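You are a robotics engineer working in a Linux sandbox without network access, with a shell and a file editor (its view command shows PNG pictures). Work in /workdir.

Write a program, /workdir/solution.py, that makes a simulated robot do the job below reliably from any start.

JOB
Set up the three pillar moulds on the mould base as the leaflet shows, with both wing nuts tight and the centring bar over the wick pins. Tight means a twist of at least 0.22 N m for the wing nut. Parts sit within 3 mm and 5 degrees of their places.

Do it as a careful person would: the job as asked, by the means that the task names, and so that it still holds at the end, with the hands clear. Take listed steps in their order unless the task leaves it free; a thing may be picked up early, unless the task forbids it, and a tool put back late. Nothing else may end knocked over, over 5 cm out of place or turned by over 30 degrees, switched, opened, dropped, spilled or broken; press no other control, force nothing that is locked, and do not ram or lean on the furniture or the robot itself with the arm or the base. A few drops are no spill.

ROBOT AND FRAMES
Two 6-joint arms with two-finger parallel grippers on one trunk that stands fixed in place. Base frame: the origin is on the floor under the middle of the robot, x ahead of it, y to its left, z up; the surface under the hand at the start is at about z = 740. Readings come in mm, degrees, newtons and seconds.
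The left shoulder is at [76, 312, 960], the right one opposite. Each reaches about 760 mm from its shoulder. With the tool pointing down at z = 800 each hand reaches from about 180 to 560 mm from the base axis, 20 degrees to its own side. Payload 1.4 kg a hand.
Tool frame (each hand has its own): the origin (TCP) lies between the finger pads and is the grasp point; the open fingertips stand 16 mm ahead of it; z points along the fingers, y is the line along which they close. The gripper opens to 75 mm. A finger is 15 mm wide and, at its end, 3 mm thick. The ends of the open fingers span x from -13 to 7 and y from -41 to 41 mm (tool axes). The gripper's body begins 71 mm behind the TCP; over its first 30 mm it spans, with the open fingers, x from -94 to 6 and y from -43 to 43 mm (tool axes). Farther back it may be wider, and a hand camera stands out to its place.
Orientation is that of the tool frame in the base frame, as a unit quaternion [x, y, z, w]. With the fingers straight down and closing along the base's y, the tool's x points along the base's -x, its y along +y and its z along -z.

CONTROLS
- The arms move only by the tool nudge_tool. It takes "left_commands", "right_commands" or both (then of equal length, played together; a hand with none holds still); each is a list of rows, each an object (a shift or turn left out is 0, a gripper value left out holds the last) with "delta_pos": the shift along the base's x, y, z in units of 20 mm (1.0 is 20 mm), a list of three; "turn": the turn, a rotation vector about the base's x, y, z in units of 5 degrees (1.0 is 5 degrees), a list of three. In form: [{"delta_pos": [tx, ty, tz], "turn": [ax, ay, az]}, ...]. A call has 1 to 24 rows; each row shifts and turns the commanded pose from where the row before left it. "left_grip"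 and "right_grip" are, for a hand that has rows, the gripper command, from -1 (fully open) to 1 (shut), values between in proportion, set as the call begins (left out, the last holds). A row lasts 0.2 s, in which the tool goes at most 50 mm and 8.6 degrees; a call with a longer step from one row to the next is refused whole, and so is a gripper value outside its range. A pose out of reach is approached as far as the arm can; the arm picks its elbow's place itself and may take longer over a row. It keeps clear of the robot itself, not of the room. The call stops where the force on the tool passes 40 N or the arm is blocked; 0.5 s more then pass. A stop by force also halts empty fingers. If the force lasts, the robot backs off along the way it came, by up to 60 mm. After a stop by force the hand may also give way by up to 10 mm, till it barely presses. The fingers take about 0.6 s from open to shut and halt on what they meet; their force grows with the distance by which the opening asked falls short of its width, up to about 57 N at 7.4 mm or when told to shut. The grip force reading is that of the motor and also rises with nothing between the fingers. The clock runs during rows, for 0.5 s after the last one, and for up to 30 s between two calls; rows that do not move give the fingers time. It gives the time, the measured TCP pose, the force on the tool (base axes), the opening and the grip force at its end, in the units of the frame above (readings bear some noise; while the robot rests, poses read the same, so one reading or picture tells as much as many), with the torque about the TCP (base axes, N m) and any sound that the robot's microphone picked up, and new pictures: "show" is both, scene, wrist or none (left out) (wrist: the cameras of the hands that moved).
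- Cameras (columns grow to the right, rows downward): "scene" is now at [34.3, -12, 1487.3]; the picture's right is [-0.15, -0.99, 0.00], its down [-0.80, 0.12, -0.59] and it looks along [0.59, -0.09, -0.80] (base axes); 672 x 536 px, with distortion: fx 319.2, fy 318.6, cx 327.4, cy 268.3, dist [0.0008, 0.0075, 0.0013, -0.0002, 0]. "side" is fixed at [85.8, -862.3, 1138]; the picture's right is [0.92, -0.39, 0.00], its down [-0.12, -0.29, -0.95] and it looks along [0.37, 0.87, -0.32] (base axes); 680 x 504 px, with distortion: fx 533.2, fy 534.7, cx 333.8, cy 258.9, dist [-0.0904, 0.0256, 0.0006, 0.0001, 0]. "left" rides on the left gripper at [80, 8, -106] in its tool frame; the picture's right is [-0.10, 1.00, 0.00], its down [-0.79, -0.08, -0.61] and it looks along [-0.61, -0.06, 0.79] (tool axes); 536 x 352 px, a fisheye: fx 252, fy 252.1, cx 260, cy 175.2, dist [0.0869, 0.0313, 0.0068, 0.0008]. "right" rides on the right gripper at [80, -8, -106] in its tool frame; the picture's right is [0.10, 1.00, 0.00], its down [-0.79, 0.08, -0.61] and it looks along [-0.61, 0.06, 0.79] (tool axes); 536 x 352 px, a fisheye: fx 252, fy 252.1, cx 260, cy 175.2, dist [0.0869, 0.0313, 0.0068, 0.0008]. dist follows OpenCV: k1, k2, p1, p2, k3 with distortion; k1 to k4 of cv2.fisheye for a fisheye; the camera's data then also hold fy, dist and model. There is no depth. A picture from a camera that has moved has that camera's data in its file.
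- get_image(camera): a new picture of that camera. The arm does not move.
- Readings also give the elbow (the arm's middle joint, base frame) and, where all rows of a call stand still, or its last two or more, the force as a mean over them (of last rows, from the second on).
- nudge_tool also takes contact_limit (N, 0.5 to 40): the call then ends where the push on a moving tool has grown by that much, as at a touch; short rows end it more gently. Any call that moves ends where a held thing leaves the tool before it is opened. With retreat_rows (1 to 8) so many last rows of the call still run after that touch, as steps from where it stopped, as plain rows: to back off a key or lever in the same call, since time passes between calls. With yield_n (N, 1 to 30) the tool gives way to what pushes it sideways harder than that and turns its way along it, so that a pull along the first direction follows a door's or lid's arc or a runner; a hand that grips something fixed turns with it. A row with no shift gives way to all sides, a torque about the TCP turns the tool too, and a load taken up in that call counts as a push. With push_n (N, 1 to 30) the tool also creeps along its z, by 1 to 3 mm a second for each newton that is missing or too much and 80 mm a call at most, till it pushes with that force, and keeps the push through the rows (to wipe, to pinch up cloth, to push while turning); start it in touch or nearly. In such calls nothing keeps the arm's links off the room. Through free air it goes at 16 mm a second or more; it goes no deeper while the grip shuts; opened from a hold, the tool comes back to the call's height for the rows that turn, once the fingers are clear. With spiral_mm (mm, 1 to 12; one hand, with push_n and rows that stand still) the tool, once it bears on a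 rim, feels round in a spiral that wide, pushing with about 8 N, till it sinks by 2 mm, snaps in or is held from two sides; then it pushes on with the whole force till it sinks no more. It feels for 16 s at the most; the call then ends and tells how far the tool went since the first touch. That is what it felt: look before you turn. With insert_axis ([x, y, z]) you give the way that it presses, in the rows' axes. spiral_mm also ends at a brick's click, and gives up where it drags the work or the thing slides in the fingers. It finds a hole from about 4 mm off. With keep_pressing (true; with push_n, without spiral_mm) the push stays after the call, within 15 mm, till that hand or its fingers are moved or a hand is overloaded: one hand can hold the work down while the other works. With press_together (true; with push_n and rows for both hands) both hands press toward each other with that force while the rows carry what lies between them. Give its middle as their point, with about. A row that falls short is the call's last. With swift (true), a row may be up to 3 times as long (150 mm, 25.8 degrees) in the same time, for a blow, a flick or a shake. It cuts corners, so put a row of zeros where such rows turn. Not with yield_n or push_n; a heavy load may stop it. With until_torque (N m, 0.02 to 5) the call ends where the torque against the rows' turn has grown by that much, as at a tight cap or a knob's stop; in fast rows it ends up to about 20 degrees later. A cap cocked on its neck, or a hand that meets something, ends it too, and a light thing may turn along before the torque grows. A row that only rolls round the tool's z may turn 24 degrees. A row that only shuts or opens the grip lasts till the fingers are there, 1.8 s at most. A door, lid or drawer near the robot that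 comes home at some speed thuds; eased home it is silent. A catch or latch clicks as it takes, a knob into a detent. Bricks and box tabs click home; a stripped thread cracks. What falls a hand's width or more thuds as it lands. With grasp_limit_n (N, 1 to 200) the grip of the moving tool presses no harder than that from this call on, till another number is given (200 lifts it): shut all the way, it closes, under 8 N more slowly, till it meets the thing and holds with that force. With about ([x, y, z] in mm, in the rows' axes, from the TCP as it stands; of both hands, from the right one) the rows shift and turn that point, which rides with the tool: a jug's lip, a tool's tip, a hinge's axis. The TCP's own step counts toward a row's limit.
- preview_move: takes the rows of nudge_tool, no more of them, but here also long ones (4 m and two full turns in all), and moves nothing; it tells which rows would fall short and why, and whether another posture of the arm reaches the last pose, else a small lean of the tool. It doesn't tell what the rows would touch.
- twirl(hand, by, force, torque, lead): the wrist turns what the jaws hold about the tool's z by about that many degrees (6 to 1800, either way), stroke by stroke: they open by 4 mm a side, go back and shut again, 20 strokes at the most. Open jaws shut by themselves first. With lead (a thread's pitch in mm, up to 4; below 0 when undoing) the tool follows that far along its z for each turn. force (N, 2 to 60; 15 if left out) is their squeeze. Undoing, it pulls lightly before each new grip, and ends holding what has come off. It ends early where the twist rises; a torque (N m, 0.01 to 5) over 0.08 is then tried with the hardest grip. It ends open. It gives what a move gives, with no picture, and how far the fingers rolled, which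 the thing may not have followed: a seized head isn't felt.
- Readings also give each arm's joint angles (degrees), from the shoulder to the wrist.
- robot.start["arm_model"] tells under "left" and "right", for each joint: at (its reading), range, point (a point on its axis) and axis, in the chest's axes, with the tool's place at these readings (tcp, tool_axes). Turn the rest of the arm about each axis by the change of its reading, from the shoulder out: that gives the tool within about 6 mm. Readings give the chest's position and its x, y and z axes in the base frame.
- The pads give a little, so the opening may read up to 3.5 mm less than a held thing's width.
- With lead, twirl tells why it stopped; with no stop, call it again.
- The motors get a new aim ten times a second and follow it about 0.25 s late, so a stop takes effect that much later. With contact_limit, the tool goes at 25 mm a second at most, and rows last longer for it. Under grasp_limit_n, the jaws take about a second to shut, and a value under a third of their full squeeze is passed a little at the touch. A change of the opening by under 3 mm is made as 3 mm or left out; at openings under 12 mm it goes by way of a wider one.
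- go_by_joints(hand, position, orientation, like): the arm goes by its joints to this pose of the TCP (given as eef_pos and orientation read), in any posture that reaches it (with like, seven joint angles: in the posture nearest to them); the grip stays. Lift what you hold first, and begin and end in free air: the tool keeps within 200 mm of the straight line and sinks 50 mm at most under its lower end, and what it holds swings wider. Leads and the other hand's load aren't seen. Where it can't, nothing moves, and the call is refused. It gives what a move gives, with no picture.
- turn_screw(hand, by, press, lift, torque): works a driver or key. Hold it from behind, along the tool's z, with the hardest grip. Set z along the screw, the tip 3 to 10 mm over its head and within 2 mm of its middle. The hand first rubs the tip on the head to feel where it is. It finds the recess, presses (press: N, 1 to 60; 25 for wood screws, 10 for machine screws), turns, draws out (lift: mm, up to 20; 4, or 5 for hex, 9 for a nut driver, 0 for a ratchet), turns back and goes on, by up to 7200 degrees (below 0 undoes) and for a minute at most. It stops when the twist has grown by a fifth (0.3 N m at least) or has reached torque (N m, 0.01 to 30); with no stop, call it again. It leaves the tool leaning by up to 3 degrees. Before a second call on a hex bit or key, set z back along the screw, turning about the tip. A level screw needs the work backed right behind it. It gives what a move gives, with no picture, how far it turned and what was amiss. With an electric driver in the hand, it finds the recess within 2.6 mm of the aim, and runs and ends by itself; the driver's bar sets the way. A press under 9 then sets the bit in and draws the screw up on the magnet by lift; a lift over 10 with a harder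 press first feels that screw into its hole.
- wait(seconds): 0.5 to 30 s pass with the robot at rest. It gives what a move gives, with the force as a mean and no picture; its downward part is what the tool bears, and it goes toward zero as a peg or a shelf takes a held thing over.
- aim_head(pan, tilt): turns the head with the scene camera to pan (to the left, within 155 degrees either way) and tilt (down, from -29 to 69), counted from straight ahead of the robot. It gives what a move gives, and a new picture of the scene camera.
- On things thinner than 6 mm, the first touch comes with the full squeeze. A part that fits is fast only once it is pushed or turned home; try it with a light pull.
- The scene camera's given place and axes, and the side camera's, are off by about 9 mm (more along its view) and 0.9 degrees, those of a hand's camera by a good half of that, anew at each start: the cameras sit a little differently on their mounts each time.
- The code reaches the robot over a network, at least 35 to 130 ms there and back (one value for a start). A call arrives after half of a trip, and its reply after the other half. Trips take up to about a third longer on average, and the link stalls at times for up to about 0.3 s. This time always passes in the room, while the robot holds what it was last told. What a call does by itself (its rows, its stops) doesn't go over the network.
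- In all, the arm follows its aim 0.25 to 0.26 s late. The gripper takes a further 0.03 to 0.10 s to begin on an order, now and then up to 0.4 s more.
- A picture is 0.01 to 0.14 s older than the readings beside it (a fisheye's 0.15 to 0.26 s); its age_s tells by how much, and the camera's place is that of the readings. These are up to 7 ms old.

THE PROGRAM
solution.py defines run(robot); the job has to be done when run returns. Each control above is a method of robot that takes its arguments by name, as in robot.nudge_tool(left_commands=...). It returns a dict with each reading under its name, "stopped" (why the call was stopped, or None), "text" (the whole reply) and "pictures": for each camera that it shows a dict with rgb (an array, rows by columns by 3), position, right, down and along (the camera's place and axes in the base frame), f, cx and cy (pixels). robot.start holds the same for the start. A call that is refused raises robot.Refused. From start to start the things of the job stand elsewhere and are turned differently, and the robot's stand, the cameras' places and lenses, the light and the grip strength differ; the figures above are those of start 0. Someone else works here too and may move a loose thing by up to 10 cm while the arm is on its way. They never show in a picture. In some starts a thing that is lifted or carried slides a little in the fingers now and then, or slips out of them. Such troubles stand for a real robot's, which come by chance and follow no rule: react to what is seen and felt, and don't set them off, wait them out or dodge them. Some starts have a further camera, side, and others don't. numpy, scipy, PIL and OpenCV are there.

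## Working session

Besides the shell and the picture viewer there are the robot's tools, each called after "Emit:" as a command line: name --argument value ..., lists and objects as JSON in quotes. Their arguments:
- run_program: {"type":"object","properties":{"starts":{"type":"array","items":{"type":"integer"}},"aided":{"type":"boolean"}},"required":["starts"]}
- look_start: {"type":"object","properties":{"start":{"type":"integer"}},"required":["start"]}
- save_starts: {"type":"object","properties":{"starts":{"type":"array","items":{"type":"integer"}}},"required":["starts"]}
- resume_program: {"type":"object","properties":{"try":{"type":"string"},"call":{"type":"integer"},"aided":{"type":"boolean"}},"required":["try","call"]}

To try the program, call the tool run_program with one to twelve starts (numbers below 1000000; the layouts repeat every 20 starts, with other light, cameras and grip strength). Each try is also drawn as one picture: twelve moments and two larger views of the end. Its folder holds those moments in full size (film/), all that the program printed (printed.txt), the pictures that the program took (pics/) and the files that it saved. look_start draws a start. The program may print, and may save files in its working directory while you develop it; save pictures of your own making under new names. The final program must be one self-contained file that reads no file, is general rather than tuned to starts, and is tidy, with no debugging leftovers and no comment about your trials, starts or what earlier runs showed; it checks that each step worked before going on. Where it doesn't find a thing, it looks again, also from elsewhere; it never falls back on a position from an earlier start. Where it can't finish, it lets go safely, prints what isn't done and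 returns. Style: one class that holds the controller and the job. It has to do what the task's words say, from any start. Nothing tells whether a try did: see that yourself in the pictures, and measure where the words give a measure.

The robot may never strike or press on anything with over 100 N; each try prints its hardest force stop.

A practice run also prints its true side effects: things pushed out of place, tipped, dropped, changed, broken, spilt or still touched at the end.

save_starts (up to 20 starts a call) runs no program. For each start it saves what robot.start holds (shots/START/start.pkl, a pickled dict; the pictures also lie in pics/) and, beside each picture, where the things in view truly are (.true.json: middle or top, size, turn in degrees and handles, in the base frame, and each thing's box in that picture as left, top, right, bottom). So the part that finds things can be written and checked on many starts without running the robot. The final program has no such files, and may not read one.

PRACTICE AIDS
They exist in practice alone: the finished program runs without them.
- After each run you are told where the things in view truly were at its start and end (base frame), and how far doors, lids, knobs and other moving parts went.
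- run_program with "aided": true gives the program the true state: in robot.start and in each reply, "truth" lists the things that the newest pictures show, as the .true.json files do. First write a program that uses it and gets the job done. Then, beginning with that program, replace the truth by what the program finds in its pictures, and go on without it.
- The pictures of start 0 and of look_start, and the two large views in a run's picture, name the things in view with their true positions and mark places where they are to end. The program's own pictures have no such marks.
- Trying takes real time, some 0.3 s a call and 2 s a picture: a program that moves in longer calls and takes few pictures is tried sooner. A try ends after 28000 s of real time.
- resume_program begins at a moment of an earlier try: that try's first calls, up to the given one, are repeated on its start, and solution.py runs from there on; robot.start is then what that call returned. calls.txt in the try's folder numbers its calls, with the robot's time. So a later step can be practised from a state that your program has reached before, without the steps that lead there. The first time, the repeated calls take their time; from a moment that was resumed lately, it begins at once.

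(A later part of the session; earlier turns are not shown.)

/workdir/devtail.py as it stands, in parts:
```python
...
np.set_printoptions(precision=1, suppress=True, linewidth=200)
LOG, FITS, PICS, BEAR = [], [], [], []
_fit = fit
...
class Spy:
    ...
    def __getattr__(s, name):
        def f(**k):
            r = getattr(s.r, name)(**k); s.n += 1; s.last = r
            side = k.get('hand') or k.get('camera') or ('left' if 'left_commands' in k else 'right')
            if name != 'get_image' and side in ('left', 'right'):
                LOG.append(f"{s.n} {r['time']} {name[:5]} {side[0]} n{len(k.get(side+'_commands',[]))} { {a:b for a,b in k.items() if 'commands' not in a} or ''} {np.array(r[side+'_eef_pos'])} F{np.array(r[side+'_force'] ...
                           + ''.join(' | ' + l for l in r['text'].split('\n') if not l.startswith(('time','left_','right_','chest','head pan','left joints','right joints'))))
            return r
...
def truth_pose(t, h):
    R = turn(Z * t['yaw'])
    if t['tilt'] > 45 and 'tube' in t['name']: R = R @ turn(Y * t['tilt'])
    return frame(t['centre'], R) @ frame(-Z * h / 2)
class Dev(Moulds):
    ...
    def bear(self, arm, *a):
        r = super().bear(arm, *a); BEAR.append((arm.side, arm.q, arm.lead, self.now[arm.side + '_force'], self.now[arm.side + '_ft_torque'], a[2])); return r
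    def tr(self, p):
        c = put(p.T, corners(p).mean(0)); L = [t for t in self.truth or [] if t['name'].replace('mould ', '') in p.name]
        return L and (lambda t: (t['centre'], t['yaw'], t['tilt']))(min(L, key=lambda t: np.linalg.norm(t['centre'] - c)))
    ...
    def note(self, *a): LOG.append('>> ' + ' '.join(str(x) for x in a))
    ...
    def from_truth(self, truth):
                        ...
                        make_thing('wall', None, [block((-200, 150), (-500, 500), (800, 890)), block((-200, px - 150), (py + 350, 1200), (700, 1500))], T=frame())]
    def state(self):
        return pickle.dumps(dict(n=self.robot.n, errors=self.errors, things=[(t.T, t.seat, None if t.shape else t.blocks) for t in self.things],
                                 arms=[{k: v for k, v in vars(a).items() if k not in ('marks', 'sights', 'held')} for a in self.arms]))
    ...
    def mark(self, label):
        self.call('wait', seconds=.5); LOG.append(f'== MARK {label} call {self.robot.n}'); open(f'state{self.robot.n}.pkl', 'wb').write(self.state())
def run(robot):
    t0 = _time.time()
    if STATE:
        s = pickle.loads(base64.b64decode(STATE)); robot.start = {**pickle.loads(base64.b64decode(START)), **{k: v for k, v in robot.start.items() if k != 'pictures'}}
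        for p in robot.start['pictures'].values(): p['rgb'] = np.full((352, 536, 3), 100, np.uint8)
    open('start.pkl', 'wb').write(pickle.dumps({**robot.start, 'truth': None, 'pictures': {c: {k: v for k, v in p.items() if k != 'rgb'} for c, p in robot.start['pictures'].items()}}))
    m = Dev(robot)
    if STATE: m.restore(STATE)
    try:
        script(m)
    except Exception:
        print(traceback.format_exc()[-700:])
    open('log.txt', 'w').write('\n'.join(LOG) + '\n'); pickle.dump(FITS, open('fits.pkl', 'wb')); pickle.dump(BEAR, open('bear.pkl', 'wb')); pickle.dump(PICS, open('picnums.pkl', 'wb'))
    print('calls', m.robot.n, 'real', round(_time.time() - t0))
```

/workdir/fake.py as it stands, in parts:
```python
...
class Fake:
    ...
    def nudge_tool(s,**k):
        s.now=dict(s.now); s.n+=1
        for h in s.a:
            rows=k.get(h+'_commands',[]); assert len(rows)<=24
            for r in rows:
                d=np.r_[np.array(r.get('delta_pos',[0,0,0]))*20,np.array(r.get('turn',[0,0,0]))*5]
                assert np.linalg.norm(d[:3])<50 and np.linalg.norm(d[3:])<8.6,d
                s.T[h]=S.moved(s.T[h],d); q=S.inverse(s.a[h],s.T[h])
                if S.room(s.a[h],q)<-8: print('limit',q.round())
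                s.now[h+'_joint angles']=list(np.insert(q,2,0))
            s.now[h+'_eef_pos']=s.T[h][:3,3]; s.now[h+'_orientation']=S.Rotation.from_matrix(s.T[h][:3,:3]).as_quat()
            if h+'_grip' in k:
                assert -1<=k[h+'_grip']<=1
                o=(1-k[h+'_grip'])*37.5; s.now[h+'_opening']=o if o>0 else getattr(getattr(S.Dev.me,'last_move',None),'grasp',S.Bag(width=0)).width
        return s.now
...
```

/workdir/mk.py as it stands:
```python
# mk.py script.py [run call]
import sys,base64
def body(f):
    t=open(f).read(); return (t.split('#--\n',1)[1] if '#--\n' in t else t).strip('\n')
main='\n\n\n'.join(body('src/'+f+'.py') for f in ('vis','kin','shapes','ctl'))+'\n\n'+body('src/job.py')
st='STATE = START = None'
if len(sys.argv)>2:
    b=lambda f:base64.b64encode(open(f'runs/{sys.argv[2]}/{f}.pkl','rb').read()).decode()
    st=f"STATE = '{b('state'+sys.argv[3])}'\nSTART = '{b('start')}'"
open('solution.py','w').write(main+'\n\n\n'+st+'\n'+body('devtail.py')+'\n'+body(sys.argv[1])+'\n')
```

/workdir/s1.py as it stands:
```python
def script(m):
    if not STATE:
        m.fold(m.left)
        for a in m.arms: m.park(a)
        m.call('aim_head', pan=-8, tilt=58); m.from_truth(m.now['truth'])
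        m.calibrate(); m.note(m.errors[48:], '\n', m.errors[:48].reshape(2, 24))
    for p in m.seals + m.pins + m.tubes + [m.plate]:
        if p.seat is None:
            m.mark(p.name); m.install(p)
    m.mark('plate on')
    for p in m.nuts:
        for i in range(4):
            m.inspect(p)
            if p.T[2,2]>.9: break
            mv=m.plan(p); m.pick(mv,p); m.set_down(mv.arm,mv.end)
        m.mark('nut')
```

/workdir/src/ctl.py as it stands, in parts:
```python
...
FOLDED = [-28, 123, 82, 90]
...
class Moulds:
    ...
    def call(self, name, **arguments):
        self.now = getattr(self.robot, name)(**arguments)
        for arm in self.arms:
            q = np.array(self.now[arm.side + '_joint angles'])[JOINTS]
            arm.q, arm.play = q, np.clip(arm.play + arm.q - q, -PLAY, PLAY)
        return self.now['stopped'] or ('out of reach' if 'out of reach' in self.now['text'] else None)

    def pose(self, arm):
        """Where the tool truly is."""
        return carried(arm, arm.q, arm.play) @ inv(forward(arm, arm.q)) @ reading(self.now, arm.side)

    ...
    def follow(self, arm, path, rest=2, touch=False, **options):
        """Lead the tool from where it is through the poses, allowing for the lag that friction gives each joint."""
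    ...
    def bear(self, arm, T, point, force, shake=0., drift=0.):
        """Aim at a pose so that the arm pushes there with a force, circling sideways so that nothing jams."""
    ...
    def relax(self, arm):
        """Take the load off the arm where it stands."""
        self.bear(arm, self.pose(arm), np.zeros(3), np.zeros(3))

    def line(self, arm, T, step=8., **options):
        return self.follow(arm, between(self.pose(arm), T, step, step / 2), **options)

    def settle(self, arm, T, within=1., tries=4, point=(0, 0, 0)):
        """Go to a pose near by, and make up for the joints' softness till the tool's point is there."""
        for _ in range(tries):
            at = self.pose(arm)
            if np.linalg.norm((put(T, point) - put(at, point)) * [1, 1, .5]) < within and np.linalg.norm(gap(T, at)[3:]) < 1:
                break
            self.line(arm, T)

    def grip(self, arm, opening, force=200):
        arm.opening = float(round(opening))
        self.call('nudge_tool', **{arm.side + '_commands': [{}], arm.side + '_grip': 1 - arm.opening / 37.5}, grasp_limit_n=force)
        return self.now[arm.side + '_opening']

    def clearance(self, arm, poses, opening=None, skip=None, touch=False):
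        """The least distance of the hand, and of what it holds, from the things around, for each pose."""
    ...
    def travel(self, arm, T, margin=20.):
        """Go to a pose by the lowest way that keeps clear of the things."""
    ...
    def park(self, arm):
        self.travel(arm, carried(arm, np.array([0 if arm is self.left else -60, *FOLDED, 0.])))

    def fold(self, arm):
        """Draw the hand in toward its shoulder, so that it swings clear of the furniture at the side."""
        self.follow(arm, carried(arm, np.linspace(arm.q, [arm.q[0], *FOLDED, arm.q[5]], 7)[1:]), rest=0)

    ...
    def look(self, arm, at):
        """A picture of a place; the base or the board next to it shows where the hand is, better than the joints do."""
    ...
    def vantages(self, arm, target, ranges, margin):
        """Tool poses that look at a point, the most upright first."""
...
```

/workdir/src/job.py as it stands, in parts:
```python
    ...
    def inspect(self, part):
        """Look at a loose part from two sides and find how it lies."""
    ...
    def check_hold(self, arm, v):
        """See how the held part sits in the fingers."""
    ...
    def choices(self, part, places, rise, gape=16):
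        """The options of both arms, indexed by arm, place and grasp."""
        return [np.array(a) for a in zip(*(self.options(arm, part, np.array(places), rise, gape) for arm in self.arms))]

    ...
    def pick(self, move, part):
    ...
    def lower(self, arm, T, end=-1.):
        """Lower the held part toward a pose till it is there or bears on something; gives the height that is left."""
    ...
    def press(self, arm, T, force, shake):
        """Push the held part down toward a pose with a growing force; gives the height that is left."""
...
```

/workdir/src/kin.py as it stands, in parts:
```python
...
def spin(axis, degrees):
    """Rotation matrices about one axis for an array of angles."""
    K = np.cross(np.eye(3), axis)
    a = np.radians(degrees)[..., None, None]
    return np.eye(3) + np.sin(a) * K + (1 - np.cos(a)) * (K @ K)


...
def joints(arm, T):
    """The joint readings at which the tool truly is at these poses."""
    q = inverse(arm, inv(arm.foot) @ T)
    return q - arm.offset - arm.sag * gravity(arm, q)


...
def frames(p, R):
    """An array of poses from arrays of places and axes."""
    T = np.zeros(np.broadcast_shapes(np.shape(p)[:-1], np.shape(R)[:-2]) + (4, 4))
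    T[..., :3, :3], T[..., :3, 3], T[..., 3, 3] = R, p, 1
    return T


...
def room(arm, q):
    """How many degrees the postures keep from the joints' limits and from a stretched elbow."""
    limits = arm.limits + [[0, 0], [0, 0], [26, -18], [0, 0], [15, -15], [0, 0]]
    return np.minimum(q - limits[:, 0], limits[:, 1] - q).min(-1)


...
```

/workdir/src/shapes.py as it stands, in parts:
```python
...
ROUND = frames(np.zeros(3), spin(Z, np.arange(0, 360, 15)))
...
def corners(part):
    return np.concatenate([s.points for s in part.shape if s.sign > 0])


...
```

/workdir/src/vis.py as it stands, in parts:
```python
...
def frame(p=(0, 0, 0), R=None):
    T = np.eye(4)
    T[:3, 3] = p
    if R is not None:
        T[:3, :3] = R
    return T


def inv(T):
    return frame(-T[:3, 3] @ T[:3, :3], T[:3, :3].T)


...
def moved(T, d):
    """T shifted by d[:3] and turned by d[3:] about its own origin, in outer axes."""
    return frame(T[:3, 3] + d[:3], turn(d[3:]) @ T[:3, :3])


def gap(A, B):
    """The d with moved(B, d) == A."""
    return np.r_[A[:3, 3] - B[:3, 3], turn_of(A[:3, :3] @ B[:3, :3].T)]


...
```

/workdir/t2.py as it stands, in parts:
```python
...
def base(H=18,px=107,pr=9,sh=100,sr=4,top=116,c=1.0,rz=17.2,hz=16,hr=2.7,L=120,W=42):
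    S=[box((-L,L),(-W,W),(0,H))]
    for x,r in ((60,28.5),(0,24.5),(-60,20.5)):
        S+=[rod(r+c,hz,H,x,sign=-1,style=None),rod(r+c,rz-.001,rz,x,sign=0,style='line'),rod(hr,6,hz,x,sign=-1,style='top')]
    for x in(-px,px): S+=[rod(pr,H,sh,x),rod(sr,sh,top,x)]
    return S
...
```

View /workdir/v/a.png

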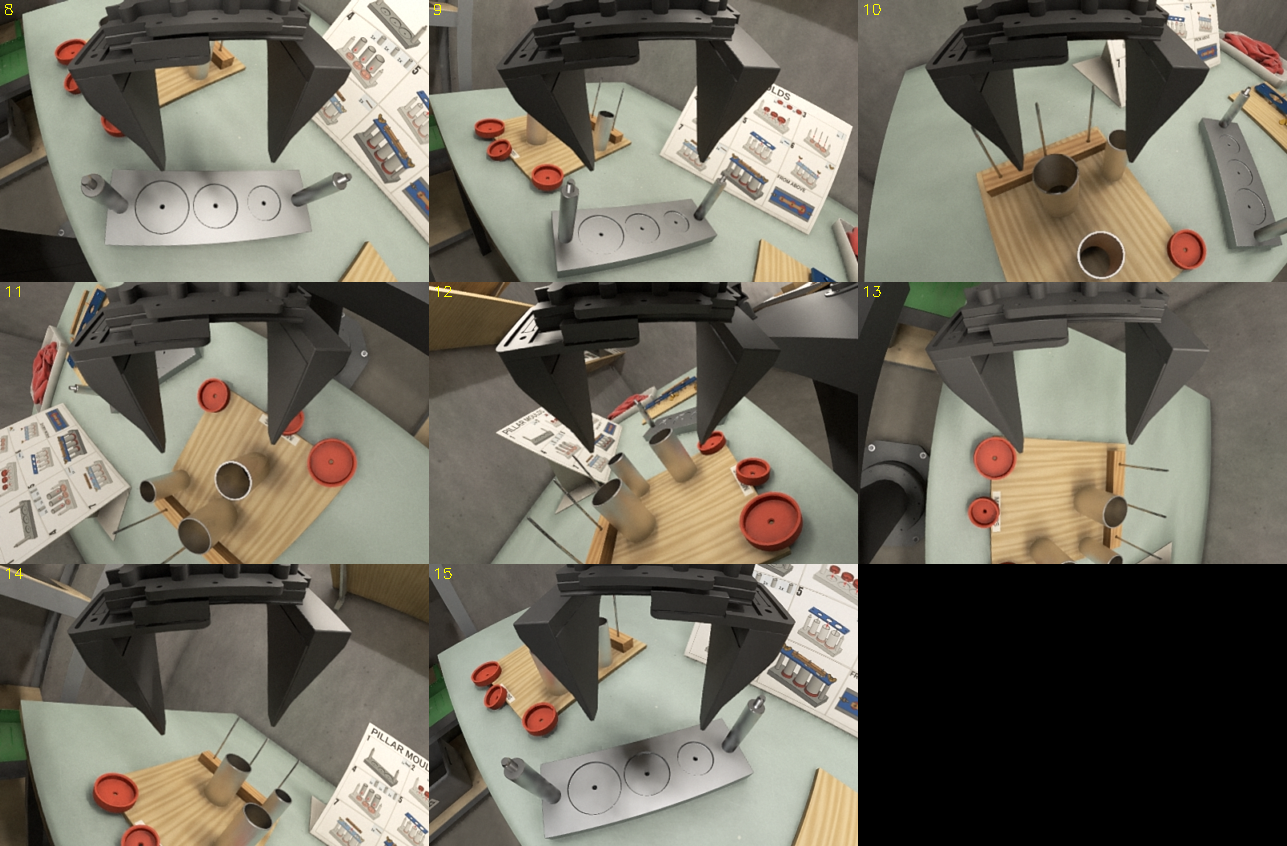

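```bash
cd /workdir; python - <<'E'
t=open('devtail.py').read()
t=t.replace("    def state(self):","""    def refresh(self, *parts):
        for a in self.arms:
            if abs(a.q[1:5] - FOLDED).max() > 10: self.park(a)
        self.call('aim_head', pan=-8, tilt=58); self.truth = self.now['truth']
        for p in parts:
            c, yaw, tilt = self.tr(p); p.T = truth_pose(dict(centre=c, yaw=yaw, tilt=tilt, name=p.name), np.ptp(corners(p)[:, 2]))
    def state(self):""").replace("if t['name'].replace('mould ', '') in p.name]","if t['name'].replace('mould ', '') in p.name]")
open('devtail.py','w').write(t)
t=open('s1.py').read()
t=t.replace("    for p in m.seals + m.pins","    m.refresh(*[t for t in m.tubes if t.seat is None])\n    for p in m.seals + m.pins")
open('s1.py','w').write(t)
E
python mk.py s1.py 023_start1 380; grep -n "MARK" runs/023_start1/log.txt | tail -1; sed -n 300,316p runs/023_start1/calls.txt | cut -c1-120
```

```text
488:== MARK medium tube call 380
300 511.9 s get_image
301 512.9 s nudge_tool
302 514.9 s nudge_tool
303 515.0 s get_image
304 516.1 s wait
305 521.7 s nudge_tool
306 521.8 s get_image
307 525.6 s nudge_tool
308 525.7 s get_image
309 527.3 s nudge_tool
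310 530.6 s nudge_tool
311 530.6 s get_image
312 532.3 s nudge_tool
313 533.6 s nudge_tool
314 534.8 s nudge_tool
315 536.0 s nudge_tool
316 537.2 s nudge_tool
```

```bash
cd /workdir; wc -l runs/023_start1/calls.txt; grep wait runs/023_start1/calls.txt; tail -3 runs/023_start1/calls.txt
```

```text
389 runs/023_start1/calls.txt
73 164.0 s wait
74 165.5 s wait
110 218.2 s wait
178 317.3 s wait
227 397.5 s wait
267 460.0 s wait
304 516.1 s wait
345 581.1 s wait
380 637.6 s wait
387 654.4 s nudge_tool
388 655.4 s nudge_tool
389 655.5 s get_image
```

Emit:
resume_program --try "023_start1" --call 380 --aided true

```text
start 1: the program ran to its end; ended at 1025 s after 236 calls; force stops 0; side effects: none; picture: runs/024_start1/film.png
truly, at the start (base frame, mm): mould base middle [382.0, -100.0, 798.0], turned 148.0 degrees; small seal middle [303.0, 169.0, 753.0], turned 103.0 degrees; wick pin middle [530.0, 248.0, 814.0], turned -87.0 degrees; small mould tube middle [485.0, 94.0, 789.0], turned -42.0 degrees; medium seal middle [338.0, 63.0, 755.0], turned 87.0 degrees; wick pin middle [534.0, 178.0, 814.0], turned -87.0 degrees; medium mould tube middle [381.0, 174.0, 789.0], turned 97.0 degrees; large seal middle [311.0, 246.0, 755.0], turned 29.0 degrees; wick pin middle [537.0, 109.0, 814.0], turned -87.0 degrees; large mould tube middle [474.0, 181.0, 789.0], turned 33.0 degrees; clamp plate middle [410.0, -421.0, 761.0], turned 0.0 degrees; centring bar middle [390.0, -549.0, 746.0], turned -169.0 degrees; wing nut middle [311.0, -320.0, 755.0], turned 90.0 degrees; wing nut middle [401.0, -361.0, 755.0], turned -157.0 degrees; black bag middle [140.0, 766.0, 949.0], its own corners [[8.0, 570.0, 948.0], [271.0, 570.0, 951.0],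 [271.0, 970.0, 948.0], [8.0, 970.0, 948.0]], 100% lying open; clamp board middle [410.0, -395.0, 749.0], turned -90.0 degrees
truly, at the end (base frame, mm): mould base middle [382.0, -100.0, 798.0], turned 148.0 degrees; wick pin middle [431.0, -131.0, 808.0], turned -134.0 degrees; small mould tube middle [432.0, -131.0, 803.0], turned -12.0 degrees; medium seal middle [382.0, -100.0, 766.0], turned 108.0 degrees; wick pin middle [384.0, -101.0, 808.0], turned -88.0 degrees; medium mould tube middle [383.0, -100.0, 803.0], turned 149.0 degrees; large seal middle [331.0, -68.0, 765.0], turned 12.0 degrees; wick pin middle [333.0, -70.0, 808.0], turned -88.0 degrees; large mould tube middle [331.0, -68.0, 803.0], turned 5.0 degrees; clamp plate middle [382.0, -101.0, 846.0], turned 148.0 degrees; centring bar middle [390.0, -549.0, 746.0], turned -169.0 degrees; wing nut middle [347.0, -316.0, 759.0], turned 30.0 degrees; wing nut middle [396.0, -338.0, 759.0], turned -30.0 degrees; clamp board middle [410.0, -395.0, 749.0], turned -90.0 degrees; mould leaflet middle [729.0, -193.0, 873.0], turned -82.0 degrees; seal board middle [442.0, 174.0, 755.0], turned -87.0 degrees
calls 616 real 467
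```

```bash
cd /workdir; grep -E "^>>|MARK" runs/024_start1/log.txt | cut -c1-170
```

```text
== MARK medium tube call 383
>> INSPECT medium tube [427.4  77.4 789.8] 0.0 True ([426.0, 77.0, 789.0], 167.0, 0)
>> PLAN medium tube right cost 2.7 final True grasp 6 [427.1  77.2 749.8] [ 381.7 -101.2  763.4] tilts 24.0 24.0 0.0
>> HOLD [ 377.7 -103.3  927.8] ([379.0, -103.0, 927.0], 149.0, 1)
>> HOLD [ 381.9 -102.   815. ] ([383.0, -101.0, 815.0], 150.0, 0)
>> hover [-0.2  1.1 12.4  0.2  0.   0. ]
>> lower [ 2.2  1.4  9.5  0.2 -0.4  0. ] [0.1, 1.6, 2.2]
>> lower [ 2.6  1.4  8.1  0.3 -0.6 -0. ] [-0.4, -0.5, 4.5]
>> lower [ 2.8  1.8  7.5  0.4 -0.6 -0.1] [-2.6, -1.0, 7.0]
>> lower [ 3.   2.   7.3  0.3 -0.6  0.1] [-3.0, -1.2, 8.1]
>> press 4 [ 2.4  1.3  7.8  0.1 -0.2 -0.1] [0.6, 0.2, 1.8]
>> press 4 [ 2.1  0.7  7.8 -0.  -0.1 -0.3] [1.8, -0.6, 2.1]
>> end [ 2.6  1.4  8.1  0.1 -0.2 -0.3] [-0.5, -1.0, -1.1]
>> hover [-0.   2.1 12.   0.3  0.1  0.2]
>> lower [ 0.  -0.3  4.1  0.1 -0.1 -0.1] [0.4, -0.2, -0.7]
>> lower [-0.1 -0.1 -0.1  0.1 -0.  -0. ] [0.9, 0.3, 3.3]
>> lower [ 1.4  0.7 -0.2  0.2 -0.5  0.2] [-0.4, 1.0, 2.6]
>> lower [ 2.   0.5 -0.5  0.  -0.3  0.2] [-2.2, -1.2, 3.3]
>> press 4 [ 1.6  0.2 -0.6 -0.  -0.4 -0.1] [-0.5, 1.1, 3.4]
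>> end [ 2.2  0.4 -0.1 -0.  -0.4 -0.2] [-0.2, 0.4, -1.0]
>> after [-1.3 -0.7  0.4 -0.2  1.5  0.1] 0.7357676287205606 ([383.0, -100.0, 803.0], 149.0, 1)
== MARK small tube call 431
>> INSPECT small tube [486.1  94.7 789.3] 0.0 True ([484.0, 93.0, 789.0], -42.0, 0)
>> PLAN small tube right cost 2.7 final True grasp 7 [485.7  94.6 749.3] [ 432.8 -132.6  763.4] tilts 36.0 36.0 0.0
>> HOLD [ 430.7 -134.3  929.7] ([430.0, -134.0, 930.0], -13.0, 0)
>> HOLD [ 429.7 -135.2  813.9] ([431.0, -131.0, 814.0], -13.0, 0)
>> hover [-0.1 -0.2 11.7  0.  -0.1  0.3]
>> lower [ 0.6  0.9  7.6  0.3 -0.2 -0.1] [0.8, -1.1, 3.3]
>> lower [ 1.8  2.3  7.2  0.6 -0.5 -0.2] [-1.2, -1.6, 5.4]
>> lower [ 2.   2.   7.1  0.6 -0.5 -0.1] [-3.1, -1.7, 5.4]
>> press 4 [ 1.3  0.9  7.2  0.2 -0.3 -0.1] [-0.5, 0.5, 4.4]
>> press 4 [ 1.2  1.2  7.3  0.3 -0.4 -0.1] [-0.4, -0.5, 2.1]
>> end [ 1.5  2.1  8.   0.3 -0.4 -0. ] [-0.8, -0.4, -0.5]
>> hover [ 0.2 -0.2 11.5 -0.2 -0.   0. ]
>> lower [ 1.1 -0.1  7.9  0.1 -0.3  0. ] [-0.3, 0.3, 2.0]
>> lower [ 1.6  0.1  7.5  0.2 -0.4 -0. ] [-1.7, -0.8, 5.4]
>> lower [ 2.   2.4  7.8  0.6 -0.4  0.1] [-1.2, -1.2, 5.5]
>> press 4 [ 0.7 -0.4  7.4  0.1 -0.  -0. ] [-2.6, 0.4, 2.8]
>> press 4 [ 0.4 -0.6  7.4  0.1 -0.  -0. ] [-0.9, 1.1, 2.6]
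>> end [ 1.1  0.2  8.3  0.3 -0.1 -0.1] [0.1, -0.2, 0.0]
>> hover [ 1.7  0.7 12.  -0.1 -0.1 -0. ]
>> lower [ 0.7  1.1  7.6  0.1 -0.1 -0.1] [-0.7, -0.4, 0.8]
>> lower [ 1.9  2.8  7.4  0.6 -0.5  0.3] [-0.4, 0.5, 3.6]
>> lower [ 2.3  3.   7.   0.8 -0.5  0.2] [-2.5, -1.3, 5.8]
>> press 4 [ 1.4  1.2  7.2  0.  -0.3 -0.1] [1.2, -0.1, 2.9]
>> press 4 [ 1.3  1.   7.1  0.  -0.3 -0.1] [-0.7, 0.0, 3.2]
>> end [ 3.8  2.7  8.1  0.  -0.3  0.1] [1.3, -0.3, -0.4]
>> hover [-1.5  0.4 11.   0.   0.1 -0.1]
>> lower [ 0.2 -0.1  6.7  0.1 -0.4 -0.1] [-0.7, 0.3, 2.1]
>> lower [ 0.7 -0.3  2.  -0.1 -0.4  0.2] [0.2, -0.1, 1.3]
>> lower [ 0.3 -0.3 -1.  -0.   0.1 -0.1] [-1.7, -0.2, 2.1]
>> press 4 [-0.3 -2.2 -1.7 -0.2 -0.2 -0.1] [0.1, 0.7, 3.6]
>> end [-1.3 -1.4 -0.7 -0.  -0.5 -0.1] [2.7, 1.6, -0.7]
>> after [-2.3 -3.3 -0.3 -0.6  0.2 -0.2] 0.8032891132669688 ([432.0, -131.0, 803.0], -12.0, 0)
== MARK clamp plate call 495
>> INSPECT clamp plate [ 411.8 -423.4  761. ] 1.0 True ([410.0, -421.0, 761.0], 0.0, 0)
>> PLAN clamp plate right cost 4.3 final True grasp 31 [ 411.8 -423.4  758. ] [ 381.7 -101.2  842.7] tilts 23.0 24.0 0.0
>> HOLD [ 380.5 -102.2  890.4] ([380.0, -102.0, 891.0], 148.0, 1)
>> HOLD [ 380.9 -100.8  861.8] ([380.0, -101.0, 863.0], 149.0, 1)
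>> hover [ 1.2  1.1 17.3  0.3 -0.2  0.1]
>> lower [ 1.3  0.7  8.2  0.3 -0.4 -0.1] [0.6, -0.3, -0.6]
>> lower [ 1.1  0.3  2.9  0.1 -0.1 -0. ] [-1.4, -0.8, -0.4]
>> lower [ 1.4  0.9  2.1  0.1 -0.3 -0.1] [1.1, 0.4, 1.5]
>> lower [ 1.4  0.3  0.   0.3 -0.4 -0.1] [-0.2, -0.1, 2.8]
>> lower [ 1.3  0.4 -0.1  0.2 -0.4 -0.1] [-0.7, -0.4, 3.3]
>> lower [ 1.3  0.4 -0.3  0.3 -0.4 -0. ] [-0.7, -0.2, 6.0]
>> press 4 [ 0.2 -0.6 -0.7 -0.2  0.  -0.1] [1.5, 0.4, 1.9]
>> end [ 0.9 -0.4  0.1 -0.1 -0.2 -0.1] [0.4, 0.1, -1.6]
>> after [ 0.5  0.3 -1.2 -1.3  0.6 -0.1] 0.8799464983980098 ([382.0, -101.0, 846.0], 148.0, 0)
== MARK plate on call 533
>> INSPECT wing nut [ 312.6 -322.3  754.7] 116.0 True ([311.0, -320.0, 755.0], 90.0, 116)
>> PLAN wing nut right cost 13.7 final False grasp 9 [ 303.6 -322.2  759.1] [ 327.  -397.9  759. ] tilts 0.0 0.0 116.0
>> HOLD [ 328.5 -389.9  782.3] ([328.0, -384.0, 779.0], -180.0, 116)
>> lower [-1.7 -1.1 10.   0.2  0.  -0.3] [0.5, -0.9, 1.6]
>> lower [ 0.2 -0.8  3.6 -0.  -0.1 -0.1] [0.2, 1.0, 0.6]
>> lower [ 0.2 -0.9  2.8 -0.2 -0.3 -0.1] [-0.9, -0.1, 3.7]
>> lower [ 0.5 -0.3  2.8 -0.7 -0.1  0. ] [-0.8, 1.2, 5.6]
>> INSPECT wing nut [ 328.5 -386.   754.6] 116.0 True ([327.0, -384.0, 755.0], 180.0, 116)
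>> PLAN wing nut right cost 8.6 final False grasp 21 [ 328.4 -395.   759. ] [ 348.7 -319.   752.9] tilts 47.0 38.0 31.0
>> HOLD [ 351.3 -323.8  785.8] ([350.0, -322.0, 786.0], 30.0, 31)
>> lower [-3.   0.3  6.3 -0.4  0.8  0.6] [0.5, 0.1, 0.3]
>> lower [-0.1  1.7  0.4  0.1  0.2  0.6] [-0.4, 0.3, 1.2]
>> lower [ 0.5 -0.2 -0.2 -0.8 -0.3  0.1] [-1.5, 0.7, 3.8]
>> lower [ 1.2 -1.2 -0.7 -1.1 -0.4  0.1] [-2.3, 1.6, 4.5]
>> INSPECT wing nut [ 346.9 -315.   759.4] 0.0 True ([347.0, -316.0, 759.0], 30.0, 0)
== MARK nut call 586
>> INSPECT wing nut [ 401.7 -362.8  754.7] 116.0 True ([401.0, -361.0, 755.0], -157.0, 116)
>> PLAN wing nut right cost 9.9 final False grasp 21 [ 405.2 -371.   759.1] [ 397.2 -342.   752.9] tilts 47.0 38.0 31.0
>> HOLD [ 395.5 -344.9  790. ] ([394.0, -343.0, 790.0], -31.0, 31)
>> lower [-1.3 -0.3  7.7  0.2  0.8 -0.2] [0.4, 0.7, -0.4]
>> lower [-1.7 -0.2 -0.4  0.1  0.6  0.1] [0.2, -0.4, 0.3]
>> lower [-1.8 -0.3 -1.1 -0.4  0.9  0.1] [-1.0, -0.2, 3.3]
>> lower [-1.7 -0.1 -0.9 -0.4  0.7  0.3] [1.3, 0.7, 3.2]
>> INSPECT wing nut [ 397.3 -339.7  759. ] 0.0 True ([396.0, -338.0, 759.0], -30.0, 0)
== MARK nut call 616
```

```bash
cd /workdir; cat > s7.py <<'E'
LEAD = 1.25
def screwed(stud, degrees):
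    degrees = np.asarray(degrees, float)
    R = spin(Z, -degrees)
    return frames(stud - R @ stud - np.outer(degrees / 360 * LEAD, Z), R)
def strokes(self, arm, nut, places):
    angles = np.arange(-5, 231, 15)
    way = screwed(places[0, :3, 3], angles)[:, None, None] @ places[:, None] @ np.array([g.T for g in nut.grasps[:6]])
    q = joints(arm, way)
    fine = (room(arm, q) > 2) & (abs(np.diff(q[..., 5], axis=0, prepend=q[:1, ..., 5])) < 60)
    if fine.any(): fine[fine] = self.clearance(arm, way[fine], 52, nut) > 1
    return np.cumprod(fine, 0).sum(0) * 15 - 20
def script(m):
    nut = m.nuts[0]
    m.inspect(nut)
    home = m.base.T @ nut.home
    start, taken = m.choices(nut, [nut.T], 30)
    places = home @ ROUND
    sw = np.array([strokes(m, a, nut, places) for a in m.arms])
    cost = start[:, :, :6] + np.where(sw > 60, 20 * (1 - sw / 230), np.inf)
    i, j, k = np.unravel_index(cost.argmin(), cost.shape)
    arm, g, T = m.arms[i], nut.grasps[k], places[j]
    m.note('sweeps', sw.max(1), 'choice', i, j, k, sw[i, j, k])
    m.pick(Bag(arm=arm, grasp=g, start=taken[i, 0, k]), nut)
    held = arm.held
    aim = lambda h: frame(h * Z) @ T @ inv(held.T)
    def rep(label): m.note(label, gap(m.pose(arm) @ held.T, T), m.now[arm.side + '_force'], m.now[arm.side + '_ft_torque'], 'lead', arm.lead, m.now[arm.side + '_opening'])
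    m.travel(arm, aim(22), 15)
    for height in (14, 5):
        m.settle(arm, aim(height), 1, 2, held.T[:3, 3])
        m.check_hold(arm, m.look(arm, T[:3, 3]))
    m.settle(arm, aim(3), .5, 4, held.T[:3, 3]); rep('hover')
    m.lower(arm, T, -4)
    m.press(arm, frame(-3 * Z) @ T, 4, 3); rep('pressed')
    m.check_hold(arm, m.look(arm, T[:3, 3]))
    stud = T[:3, 3]
    for n in range(8):
        total = 0
        sweep = min(180, sw[i, j, k])
        here = gap(m.pose(arm) @ held.T, T)[2]
        m.bear(arm, aim(here), held.T[:3, 3], -3 * Z, 0, 0.)
        while total < sweep:
            path = screwed(stud, total + np.arange(5, 61, 5)) @ aim(here)
            total += 60
            r = m.follow(arm, path, touch=True); rep(f'turn {total} {r}')
        m.relax(arm); rep('relaxed')
        if n == 0:
            at = m.pose(arm); m.bear(arm, at, held.T[:3, 3], 4 * Z, 0, 0.); rep('pull')
            m.bear(arm, at, held.T[:3, 3], -1 * Z, 0, 0.); rep('back')
        m.grip(arm, 52)
        v = m.look(arm, stud); m.note('truth', m.tr(Bag(**{**vars(nut), 'T': T})))
        here = gap(m.pose(arm) @ held.T, T)[2]
        m.follow(arm, screwed(stud, np.arange(total - 8, -1, -8)) @ frame(-total / 360 * LEAD * Z * 0) @ aim(here))
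        m.settle(arm, aim(here), .8, 2, held.T[:3, 3])
        m.grip(arm, 0, 20); rep('regrip')
        if n in (1, 7): m.mark('stroke')
E
python mk.py s7.py 024_start1 616; cat fake.py | head -60
```

```text
# kinematic stand-in to catch plain bugs offline
import pickle,json,sys,numpy as np,importlib,time,os,base64
import solution as S
class Fake:
    class Refused(Exception): pass
    def __init__(s,i):
        s.start=pickle.load(open(f'/workdir/shots/{i}/start.pkl','rb')); s.now=dict(s.start)
        t=json.load(open(f'/workdir/shots/{i}/pics/000_scene.true.json')); s.now['truth']=s.start['truth']=t if isinstance(t,list) else t['things']
        s.a={h:S.make_arm(s.start,h) for h in('left','right')}; s.T={h:S.reading(s.start,h) for h in s.a}; s.n=0
    def nudge_tool(s,**k):
        s.now=dict(s.now); s.n+=1
        for h in s.a:
            rows=k.get(h+'_commands',[]); assert len(rows)<=24
            for r in rows:
                d=np.r_[np.array(r.get('delta_pos',[0,0,0]))*20,np.array(r.get('turn',[0,0,0]))*5]
                assert np.linalg.norm(d[:3])<50 and np.linalg.norm(d[3:])<8.6,d
                s.T[h]=S.moved(s.T[h],d); q=S.inverse(s.a[h],s.T[h])
                if S.room(s.a[h],q)<-8: print('limit',q.round())
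                s.now[h+'_joint angles']=list(np.insert(q,2,0))
            s.now[h+'_eef_pos']=s.T[h][:3,3]; s.now[h+'_orientation']=S.Rotation.from_matrix(s.T[h][:3,:3]).as_quat()
            if h+'_grip' in k:
                assert -1<=k[h+'_grip']<=1
                o=(1-k[h+'_grip'])*37.5; s.now[h+'_opening']=o if o>0 else getattr(getattr(S.Dev.me,'last_move',None),'grasp',S.Bag(width=0)).width
        return s.now
    def aim_head(s,**k): return s.now
    def wait(s,**k): return s.now
    def twirl(s,**k): return s.now
    def get_image(s,camera): return s.now
if __name__=='__main__':
    real=S._fit
    def f(views,shape,T,*a,**k):
        r=real(views,shape,T,*a,**k); r.T=k.get('prior',T); r.score=.9; r.seen=999; return r
    S._fit=f; os.makedirs('tmp/fake',exist_ok=True); os.chdir('tmp/fake')
    t=time.time(); f=Fake(int(sys.argv[1])); S.run(f)
```

Emit:
resume_program --try "024_start1" --call 616 --aided true

```text
start 1: the program ran to its end; ended at 1274 s after 131 calls; force stops 0; side effects: pm nut0 is still touched; picture: runs/025_start1/film.png
truly, at the start (base frame, mm): mould base middle [382.0, -100.0, 798.0], turned 148.0 degrees; small seal middle [303.0, 169.0, 753.0], turned 103.0 degrees; wick pin middle [530.0, 248.0, 814.0], turned -87.0 degrees; small mould tube middle [485.0, 94.0, 789.0], turned -42.0 degrees; medium seal middle [338.0, 63.0, 755.0], turned 87.0 degrees; wick pin middle [534.0, 178.0, 814.0], turned -87.0 degrees; medium mould tube middle [381.0, 174.0, 789.0], turned 97.0 degrees; large seal middle [311.0, 246.0, 755.0], turned 29.0 degrees; wick pin middle [537.0, 109.0, 814.0], turned -87.0 degrees; large mould tube middle [474.0, 181.0, 789.0], turned 33.0 degrees; clamp plate middle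 [410.0, -421.0, 761.0], turned 0.0 degrees; centring bar middle [390.0, -549.0, 746.0], turned -169.0 degrees; wing nut middle [311.0, -320.0, 755.0], turned 90.0 degrees; wing nut middle [401.0, -361.0, 755.0], turned -157.0 degrees; black bag middle [140.0, 766.0, 949.0], its own corners [[8.0, 570.0, 948.0], [271.0, 570.0, 951.0], [271.0, 970.0, 948.0], [8.0, 970.0, 948.0]], 100% lying open; clamp board middle [410.0, -395.0, 749.0], turned -90.0 degrees
truly, at the end (base frame, mm): mould base middle [382.0, -100.0, 798.0], turned 148.0 degrees; small seal middle [432.0, -131.0, 765.0], turned -4.0 degrees; wick pin middle [431.0, -131.0, 808.0], turned -134.0 degrees; small mould tube middle [432.0, -131.0, 803.0], turned -12.0 degrees; medium seal middle [382.0, -100.0, 766.0], turned 108.0 degrees; wick pin middle [385.0, -101.0, 808.0], turned -87.0 degrees; medium mould tube middle [383.0, -100.0, 803.0], turned 149.0 degrees; large seal middle [331.0, -68.0, 765.0], turned 12.0 degrees; wick pin middle [334.0, -70.0, 808.0], turned -87.0 degrees; large mould tube middle [331.0, -68.0, 803.0], turned 5.0 degrees; clamp plate middle [382.0, -101.0, 846.0], turned 148.0 degrees; centring bar middle [390.0, -549.0, 746.0], turned -169.0 degrees; wing nut middle [472.0, -156.0, 861.0], turned -136.0 degrees; wing nut middle [396.0, -338.0, 759.0], turned -30.0 degrees; mould leaflet middle [729.0, -193.0, 873.0], turned -82.0 degrees; clamp board middle [410.0, -395.0, 749.0], turned -90.0 degrees
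calls 747 real 460
```

```bash
cd /workdir; grep -E "^>>|MARK" runs/025_start1/log.txt | cut -c1-170
```

```text
>> INSPECT wing nut [ 347.6 -315.5  759.4] 0.0 True ([347.0, -316.0, 759.0], 30.0, 0)
>> sweeps [[-20 -20 -20 -20  40  40]
>> HOLD [ 473.3 -157.8  880. ] ([472.0, -156.0, 879.0], -137.0, 1)
>> HOLD [ 471.  -156.9  871.1] ([471.0, -155.0, 871.0], -136.0, 0)
>> hover [-0.   0.7  2.6  0.  -0.1 -0.1] [0.5, 0.3, 0.7] [-0.02, -0.02, 0.0] lead [-0.1  0.2  0.2  0.2 -0.2 -0. ] 38.4
>> lower [-0.4 -0.2  0.3 -0.1  0.2 -0.2] [1.8, 0.8, 1.2]
>> lower [ 0.  -0.6  0.1  0.2 -0.2  0. ] [2.5, 0.7, 2.4]
>> lower [-0.  -0.3 -0.   0.1 -0.2  0. ] [-0.6, 0.3, 2.7]
>> press 4 [-0.6 -0.3  2.3 -0.   0.1  0.2] [0.0, 0.6, 3.8]
>> press 4 [-0.5 -0.2  2.2 -0.1  0.4  0.1] [1.1, 1.7, 3.6]
>> pressed [-0.3 -0.2 -0.2 -0.3  0.2  0.3] [-1.1, -0.9, -0.6] [0.06, -0.08, -0.02] lead [-0.1  0.1 -0.   0.  -0.2  0.1] 38.0
>> HOLD [ 473.2 -157.2  866.7] ([472.0, -156.0, 866.0], -136.0, 0)
>> turn 60 None [  0.4  -0.5  -1.1   1.9  -0.4 -59.7] [-1.2, -0.5, 0.4] [-0.06, -0.03, 0.05] lead [ 0.2  2.9 -3.5  3.5 -0.2  0.9] 38.0
>> turn 120 None [   0.2   -0.7   -1.4    1.6   -0.3 -120.1] [3.6, 1.2, 2.8] [-0.17, 0.01, 0.04] lead [ 0.1  4.6 -6.6  6.1  0.2  0.9] 38.0
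>> turn 180 None [  0.1   0.1  -1.5  -1.   -1.9 179.3] [2.6, 0.8, 0.5] [-0.06, 0.08, 0.08] lead [ 0.3  5.2 -8.5  7.7  1.3  0.6] 38.2
>> relaxed [  0.9   0.7  -2.7  -6.3  -4.7 179. ] [2.6, 1.8, 0.6] [-0.26, 0.2, 0.03] lead [ 0.4  4.  -7.1  6.9  1.   0.1] 38.4
>> pull [  2.1   1.4  -0.7 -11.9  -7.6 178.3] [2.9, 1.4, -2.2] [-0.18, 0.16, -0.02] lead [ 0.4  2.7 -7.   6.3 -0.1  0. ] 38.4
>> back [  1.9   1.4  -1.8 -11.7  -8.1 178.3] [1.6, 0.5, 1.9] [-0.08, 0.05, 0.0] lead [ 0.5  4.1 -6.4  6.6  1.6 -0. ] 38.4
>> truth ([472.0, -156.0, 865.0], 43.0, 0)
>> regrip [ 0.3 -0.7 -2.6  0.1 -0.1  0.4] [-4.3, -2.8, 0.2] [0.03, -0.09, 0.01] lead [ 0.1  0.3  0.2 -0.2  0.2  0.1] 38.2
>> turn 60 None [ -0.    0.8  -3.    1.   -0.4 -59.4] [-0.6, -1.8, -0.2] [0.07, 0.14, 0.03] lead [-0.1  2.1 -1.9  2.1  0.2  0.9] 38.2
>> turn 120 None [   0.5   -0.1   -3.4    1.4    0.3 -120. ] [2.7, 1.6, 2.1] [-0.18, 0.0, 0.03] lead [ 0.1  3.3 -4.1  4.1  0.7  1.1] 38.2
>> turn 180 None [  0.4  -0.   -3.6  -1.4  -1.3 179.7] [1.6, 0.5, 1.3] [0.0, 0.0, 0.06] lead [ 0.2  3.9 -6.   5.7  1.3  1.1] 38.2
>> relaxed [  1.1   0.4  -3.8  -5.8  -3.4 179.4] [-1.2, 0.1, -3.0] [-0.16, 0.13, -0.05] lead [ 0.2  3.4 -5.8  5.5  0.6 -0. ] 38.4
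>> truth ([472.0, -156.0, 864.0], -137.0, 0)
>> regrip [ 0.4  0.   0.8  0.  -0.5  0.1] [1.0, 1.0, 0.1] [-0.04, 0.1, -0.02] lead [ 0.   0.3 -0.2  0.2 -0.1 -0.1] 38.2
== MARK stroke call 674
>> turn 60 None [  0.3   0.3   0.    1.   -0.1 -59.6] [-0.8, 0.5, 0.5] [-0.04, 0.09, 0.02] lead [ 0.   2.1 -1.9  2.1  0.2  0.8] 38.2
>> turn 120 None [   0.7   -0.1   -0.4    1.8    0.4 -120.1] [1.2, 1.0, 2.3] [-0.11, -0.05, 0.04] lead [ 0.2  3.8 -5.   4.8  0.8  0.9] 38.2
>> turn 180 None [  0.4   0.1  -0.6  -1.4  -2.3 179.2] [5.7, 1.0, 1.9] [-0.11, 0.15, 0.09] lead [ 0.5  4.7 -7.5  7.   2.   0.7] 38.2
>> relaxed [  1.1   0.4  -1.3  -6.3  -5.5 178.7] [2.9, 1.4, 1.1] [-0.18, 0.17, -0.02] lead [ 0.5  3.9 -6.9  6.6  1.3  0.1] 38.4
>> truth ([472.0, -156.0, 864.0], 43.0, 0)
>> regrip [ 0.4  0.2  0.5  0.2 -0.2 -0.1] [-0.8, -0.1, 1.3] [0.03, 0.01, 0.0] lead [-0.1  0.3 -0.2  0.2  0.2  0.1] 38.2
>> turn 60 None [  0.7  -0.2  -0.1   1.4  -0.4 -59.3] [2.1, 1.6, 4.2] [-0.09, 0.01, 0.03] lead [ 0.1  2.6 -2.8  3.   0.5  1.1] 38.2
>> turn 120 None [   0.3   -0.3   -0.4    1.5    0.8 -120.3] [2.0, 0.5, 2.7] [-0.03, 0.02, 0.04] lead [ 0.3  3.9 -5.1  5.   1.5  1.2] 38.2
>> turn 180 None [  0.5  -0.3  -0.6  -0.7  -2.  179.8] [1.5, 0.4, 2.3] [0.05, -0.04, 0.02] lead [ 0.6  4.1 -6.4  6.2  2.6  1.5] 38.2
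>> relaxed [  0.7   0.8  -1.5  -4.6  -5.9 179.4] [0.7, 0.8, -0.9] [-0.17, 0.18, -0.05] lead [ 0.7  3.3 -6.1  5.8  1.9  0.3] 38.4
>> truth ([472.0, -156.0, 863.0], -136.0, 0)
>> regrip [-0.5  1.4  0.7  0.3 -0.3  0.3] [-0.9, -1.9, 0.2] [0.08, -0.11, 0.01] lead [ 0.1  0.3 -0.2  0.2 -0.2  0.2] 38.2
>> turn 60 None [  0.8   1.    0.2   1.3   0.1 -59.3] [6.3, 3.0, 2.4] [-0.08, -0.04, 0.1] lead [ 0.1  2.2 -1.9  2.2  1.   1.1] 38.2
>> turn 120 None [   1.5   -0.2   -0.5    1.7    0.7 -120.3] [2.4, 2.3, 3.0] [-0.09, -0.03, 0.06] lead [ 0.4  3.4 -4.2  4.5  1.9  1.3] 38.2
>> turn 180 None [  0.8  -1.1  -0.8  -0.9  -2.5 179.6] [2.7, 1.7, 1.6] [-0.06, 0.06, 0.08] lead [ 0.9  3.9 -6.   6.1  3.3  1.7] 38.2
>> relaxed [  1.2   0.2  -1.4  -3.8  -7.2 179.2] [3.2, 2.0, -0.8] [-0.14, 0.17, -0.05] lead [ 0.9  2.6 -5.   4.9  2.6  0.5] 38.4
>> truth ([472.0, -156.0, 863.0], 44.0, 0)
>> regrip [ 0.1  0.2 -0.1  0.4 -0.3  0.2] [4.4, 1.3, 0.2] [0.03, -0.08, -0.05] lead [ 0.1  0.3 -0.2  0.2  0.2  0.2] 38.2
>> turn 60 None [  0.4   0.8  -1.3   1.3   0.1 -59.6] [3.5, 1.5, 1.4] [-0.09, -0.05, 0.03] lead [ 0.1  2.4 -2.3  2.9  0.7  0.9] 38.2
>> turn 120 None [   0.7   -0.2   -1.8    2.4    1.  -120.2] [3.8, 2.2, 2.8] [-0.13, -0.07, 0.02] lead [ 0.5  4.6 -6.4  6.5  1.9  1.2] 38.2
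>> turn 180 None [  0.3  -0.6  -1.8  -1.2  -2.8 179.6] [2.5, 1.7, -0.1] [-0.1, 0.02, 0.03] lead [ 1.   5.5 -8.9  8.7  3.5  1.5] 38.2
>> relaxed [  1.3   0.9  -3.   -6.5  -8.7 178.8] [4.5, 1.1, 0.3] [-0.25, 0.18, 0.01] lead [ 1.1  4.3 -8.1  8.   3.   0.4] 38.4
>> truth ([472.0, -156.0, 862.0], -136.0, 0)
>> regrip [ 0.5  0.4 -1.2  0.3 -0.3  0.1] [1.2, 1.6, -0.5] [-0.03, -0.01, -0.03] lead [-0.1  0.3 -0.2  0.2  0.2  0.2] 38.2
>> turn 60 None [ -0.1   0.5  -2.3   1.2  -0.1 -58.8] [-1.1, 0.1, -0.2] [-0.08, 0.02, 0.04] lead [ 0.   2.6 -2.8  2.8  0.8  1.6] 38.2
>> turn 120 None [   0.4   -0.2   -2.6    1.1    1.  -120.8] [1.7, 0.6, 1.9] [-0.14, -0.04, 0.07] lead [ 0.4  3.3 -4.3  4.2  1.8  1.3] 38.2
>> turn 180 None [  0.5  -0.6  -2.6  -1.6  -1.8 179.5] [4.1, 1.4, 0.5] [-0.14, 0.13, 0.05] lead [ 0.7  4.2 -6.8  6.4  2.7  1.2] 38.2
>> relaxed [  1.2   0.6  -3.4  -5.5  -5.9 179. ] [1.9, 1.0, 0.6] [-0.17, 0.12, 0.0] lead [ 0.7  3.2 -5.9  5.8  2.   0.2] 38.4
>> truth ([472.0, -156.0, 861.0], 44.0, 0)
>> regrip [ 0.3  0.4 -1.5  0.1 -0.2  0.3] [-4.3, -2.7, -0.3] [0.03, 0.03, 0.03] lead [ 0.   0.3 -0.2  0.2  0.2  0. ] 38.2
>> turn 60 None [  0.2   0.1  -2.2   1.2  -0.2 -59.3] [-2.3, -0.9, 0.4] [-0.05, -0.14, 0.06] lead [ 0.   2.5 -2.6  2.7  0.3  1.1] 38.2
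>> turn 120 None [   0.1   -0.3   -2.5    1.4    0.3 -120.4] [0.8, 0.2, 2.0] [-0.15, -0.02, 0.07] lead [ 0.1  3.8 -5.1  4.8  0.7  0.9] 38.2
>> turn 180 None [  0.3  -0.2  -2.9  -1.6  -1.8 179.8] [2.5, 0.9, 2.0] [0.0, -0.09, 0.06] lead [ 0.3  4.7 -7.5  7.   1.6  1.1] 38.2
>> relaxed [  1.1   0.7  -3.5  -6.4  -4.9 179.5] [2.6, 0.6, 0.2] [-0.15, 0.13, 0.03] lead [ 0.4  3.7 -6.6  6.4  1.2  0.1] 38.4
>> truth ([472.0, -156.0, 861.0], -136.0, 0)
>> regrip [ 0.1 -0.  -0.8  0.1 -0.2  0.1] [-0.2, -0.8, 1.4] [-0.03, 0.0, 0.01] lead [ 0.1  0.3  0.1 -0.1  0.1  0.2] 38.2
== MARK stroke call 747
```

```bash
cd /workdir; python - <<'E'
t=open('devtail.py').read()
t=t.replace("LOG, FITS, PICS, BEAR = [], [], [], []","LOG, FITS, PICS, BEAR, CALLS = [], [], [], [], []")
t=t.replace("s.n += 1; s.last = r\n","s.n += 1; s.last = r\n            if name != 'get_image': CALLS.append((s.n, name, k, {a: b for a, b in r.items() if a not in ('pictures', 'truth')}))\n")
t=t.replace("pickle.dump(BEAR,","pickle.dump(CALLS, open('calls.pkl', 'wb')); pickle.dump(BEAR,")
open('devtail.py','w').write(t)
E
cat > s8.py <<'E'
def script(m):
    m.fold(m.left)
    for a in m.arms: m.park(a)
    m.call('aim_head', pan=-8, tilt=58); m.from_truth(m.now['truth'])
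    rng = np.random.default_rng(0)
    for arm in m.arms:
        for mark in (m.base, m.boards[arm is m.right]):
            poses = m.vantages(arm, mark.T[:3, 3] + 40 * Z, (130, 170, 220), 50)
            for i in rng.choice(len(poses), 9):
                m.travel(arm, poses[i], 35); m.note('err', gap(m.pose(arm), poses[i]))
                T = moved(poses[i], np.r_[rng.normal(size=3) * 6, rng.normal(size=3) * 2])
                m.line(arm, T); m.note('   err', gap(m.pose(arm), T))
        m.park(arm)
E
python mk.py s8.py
```

```text
(no output)
```

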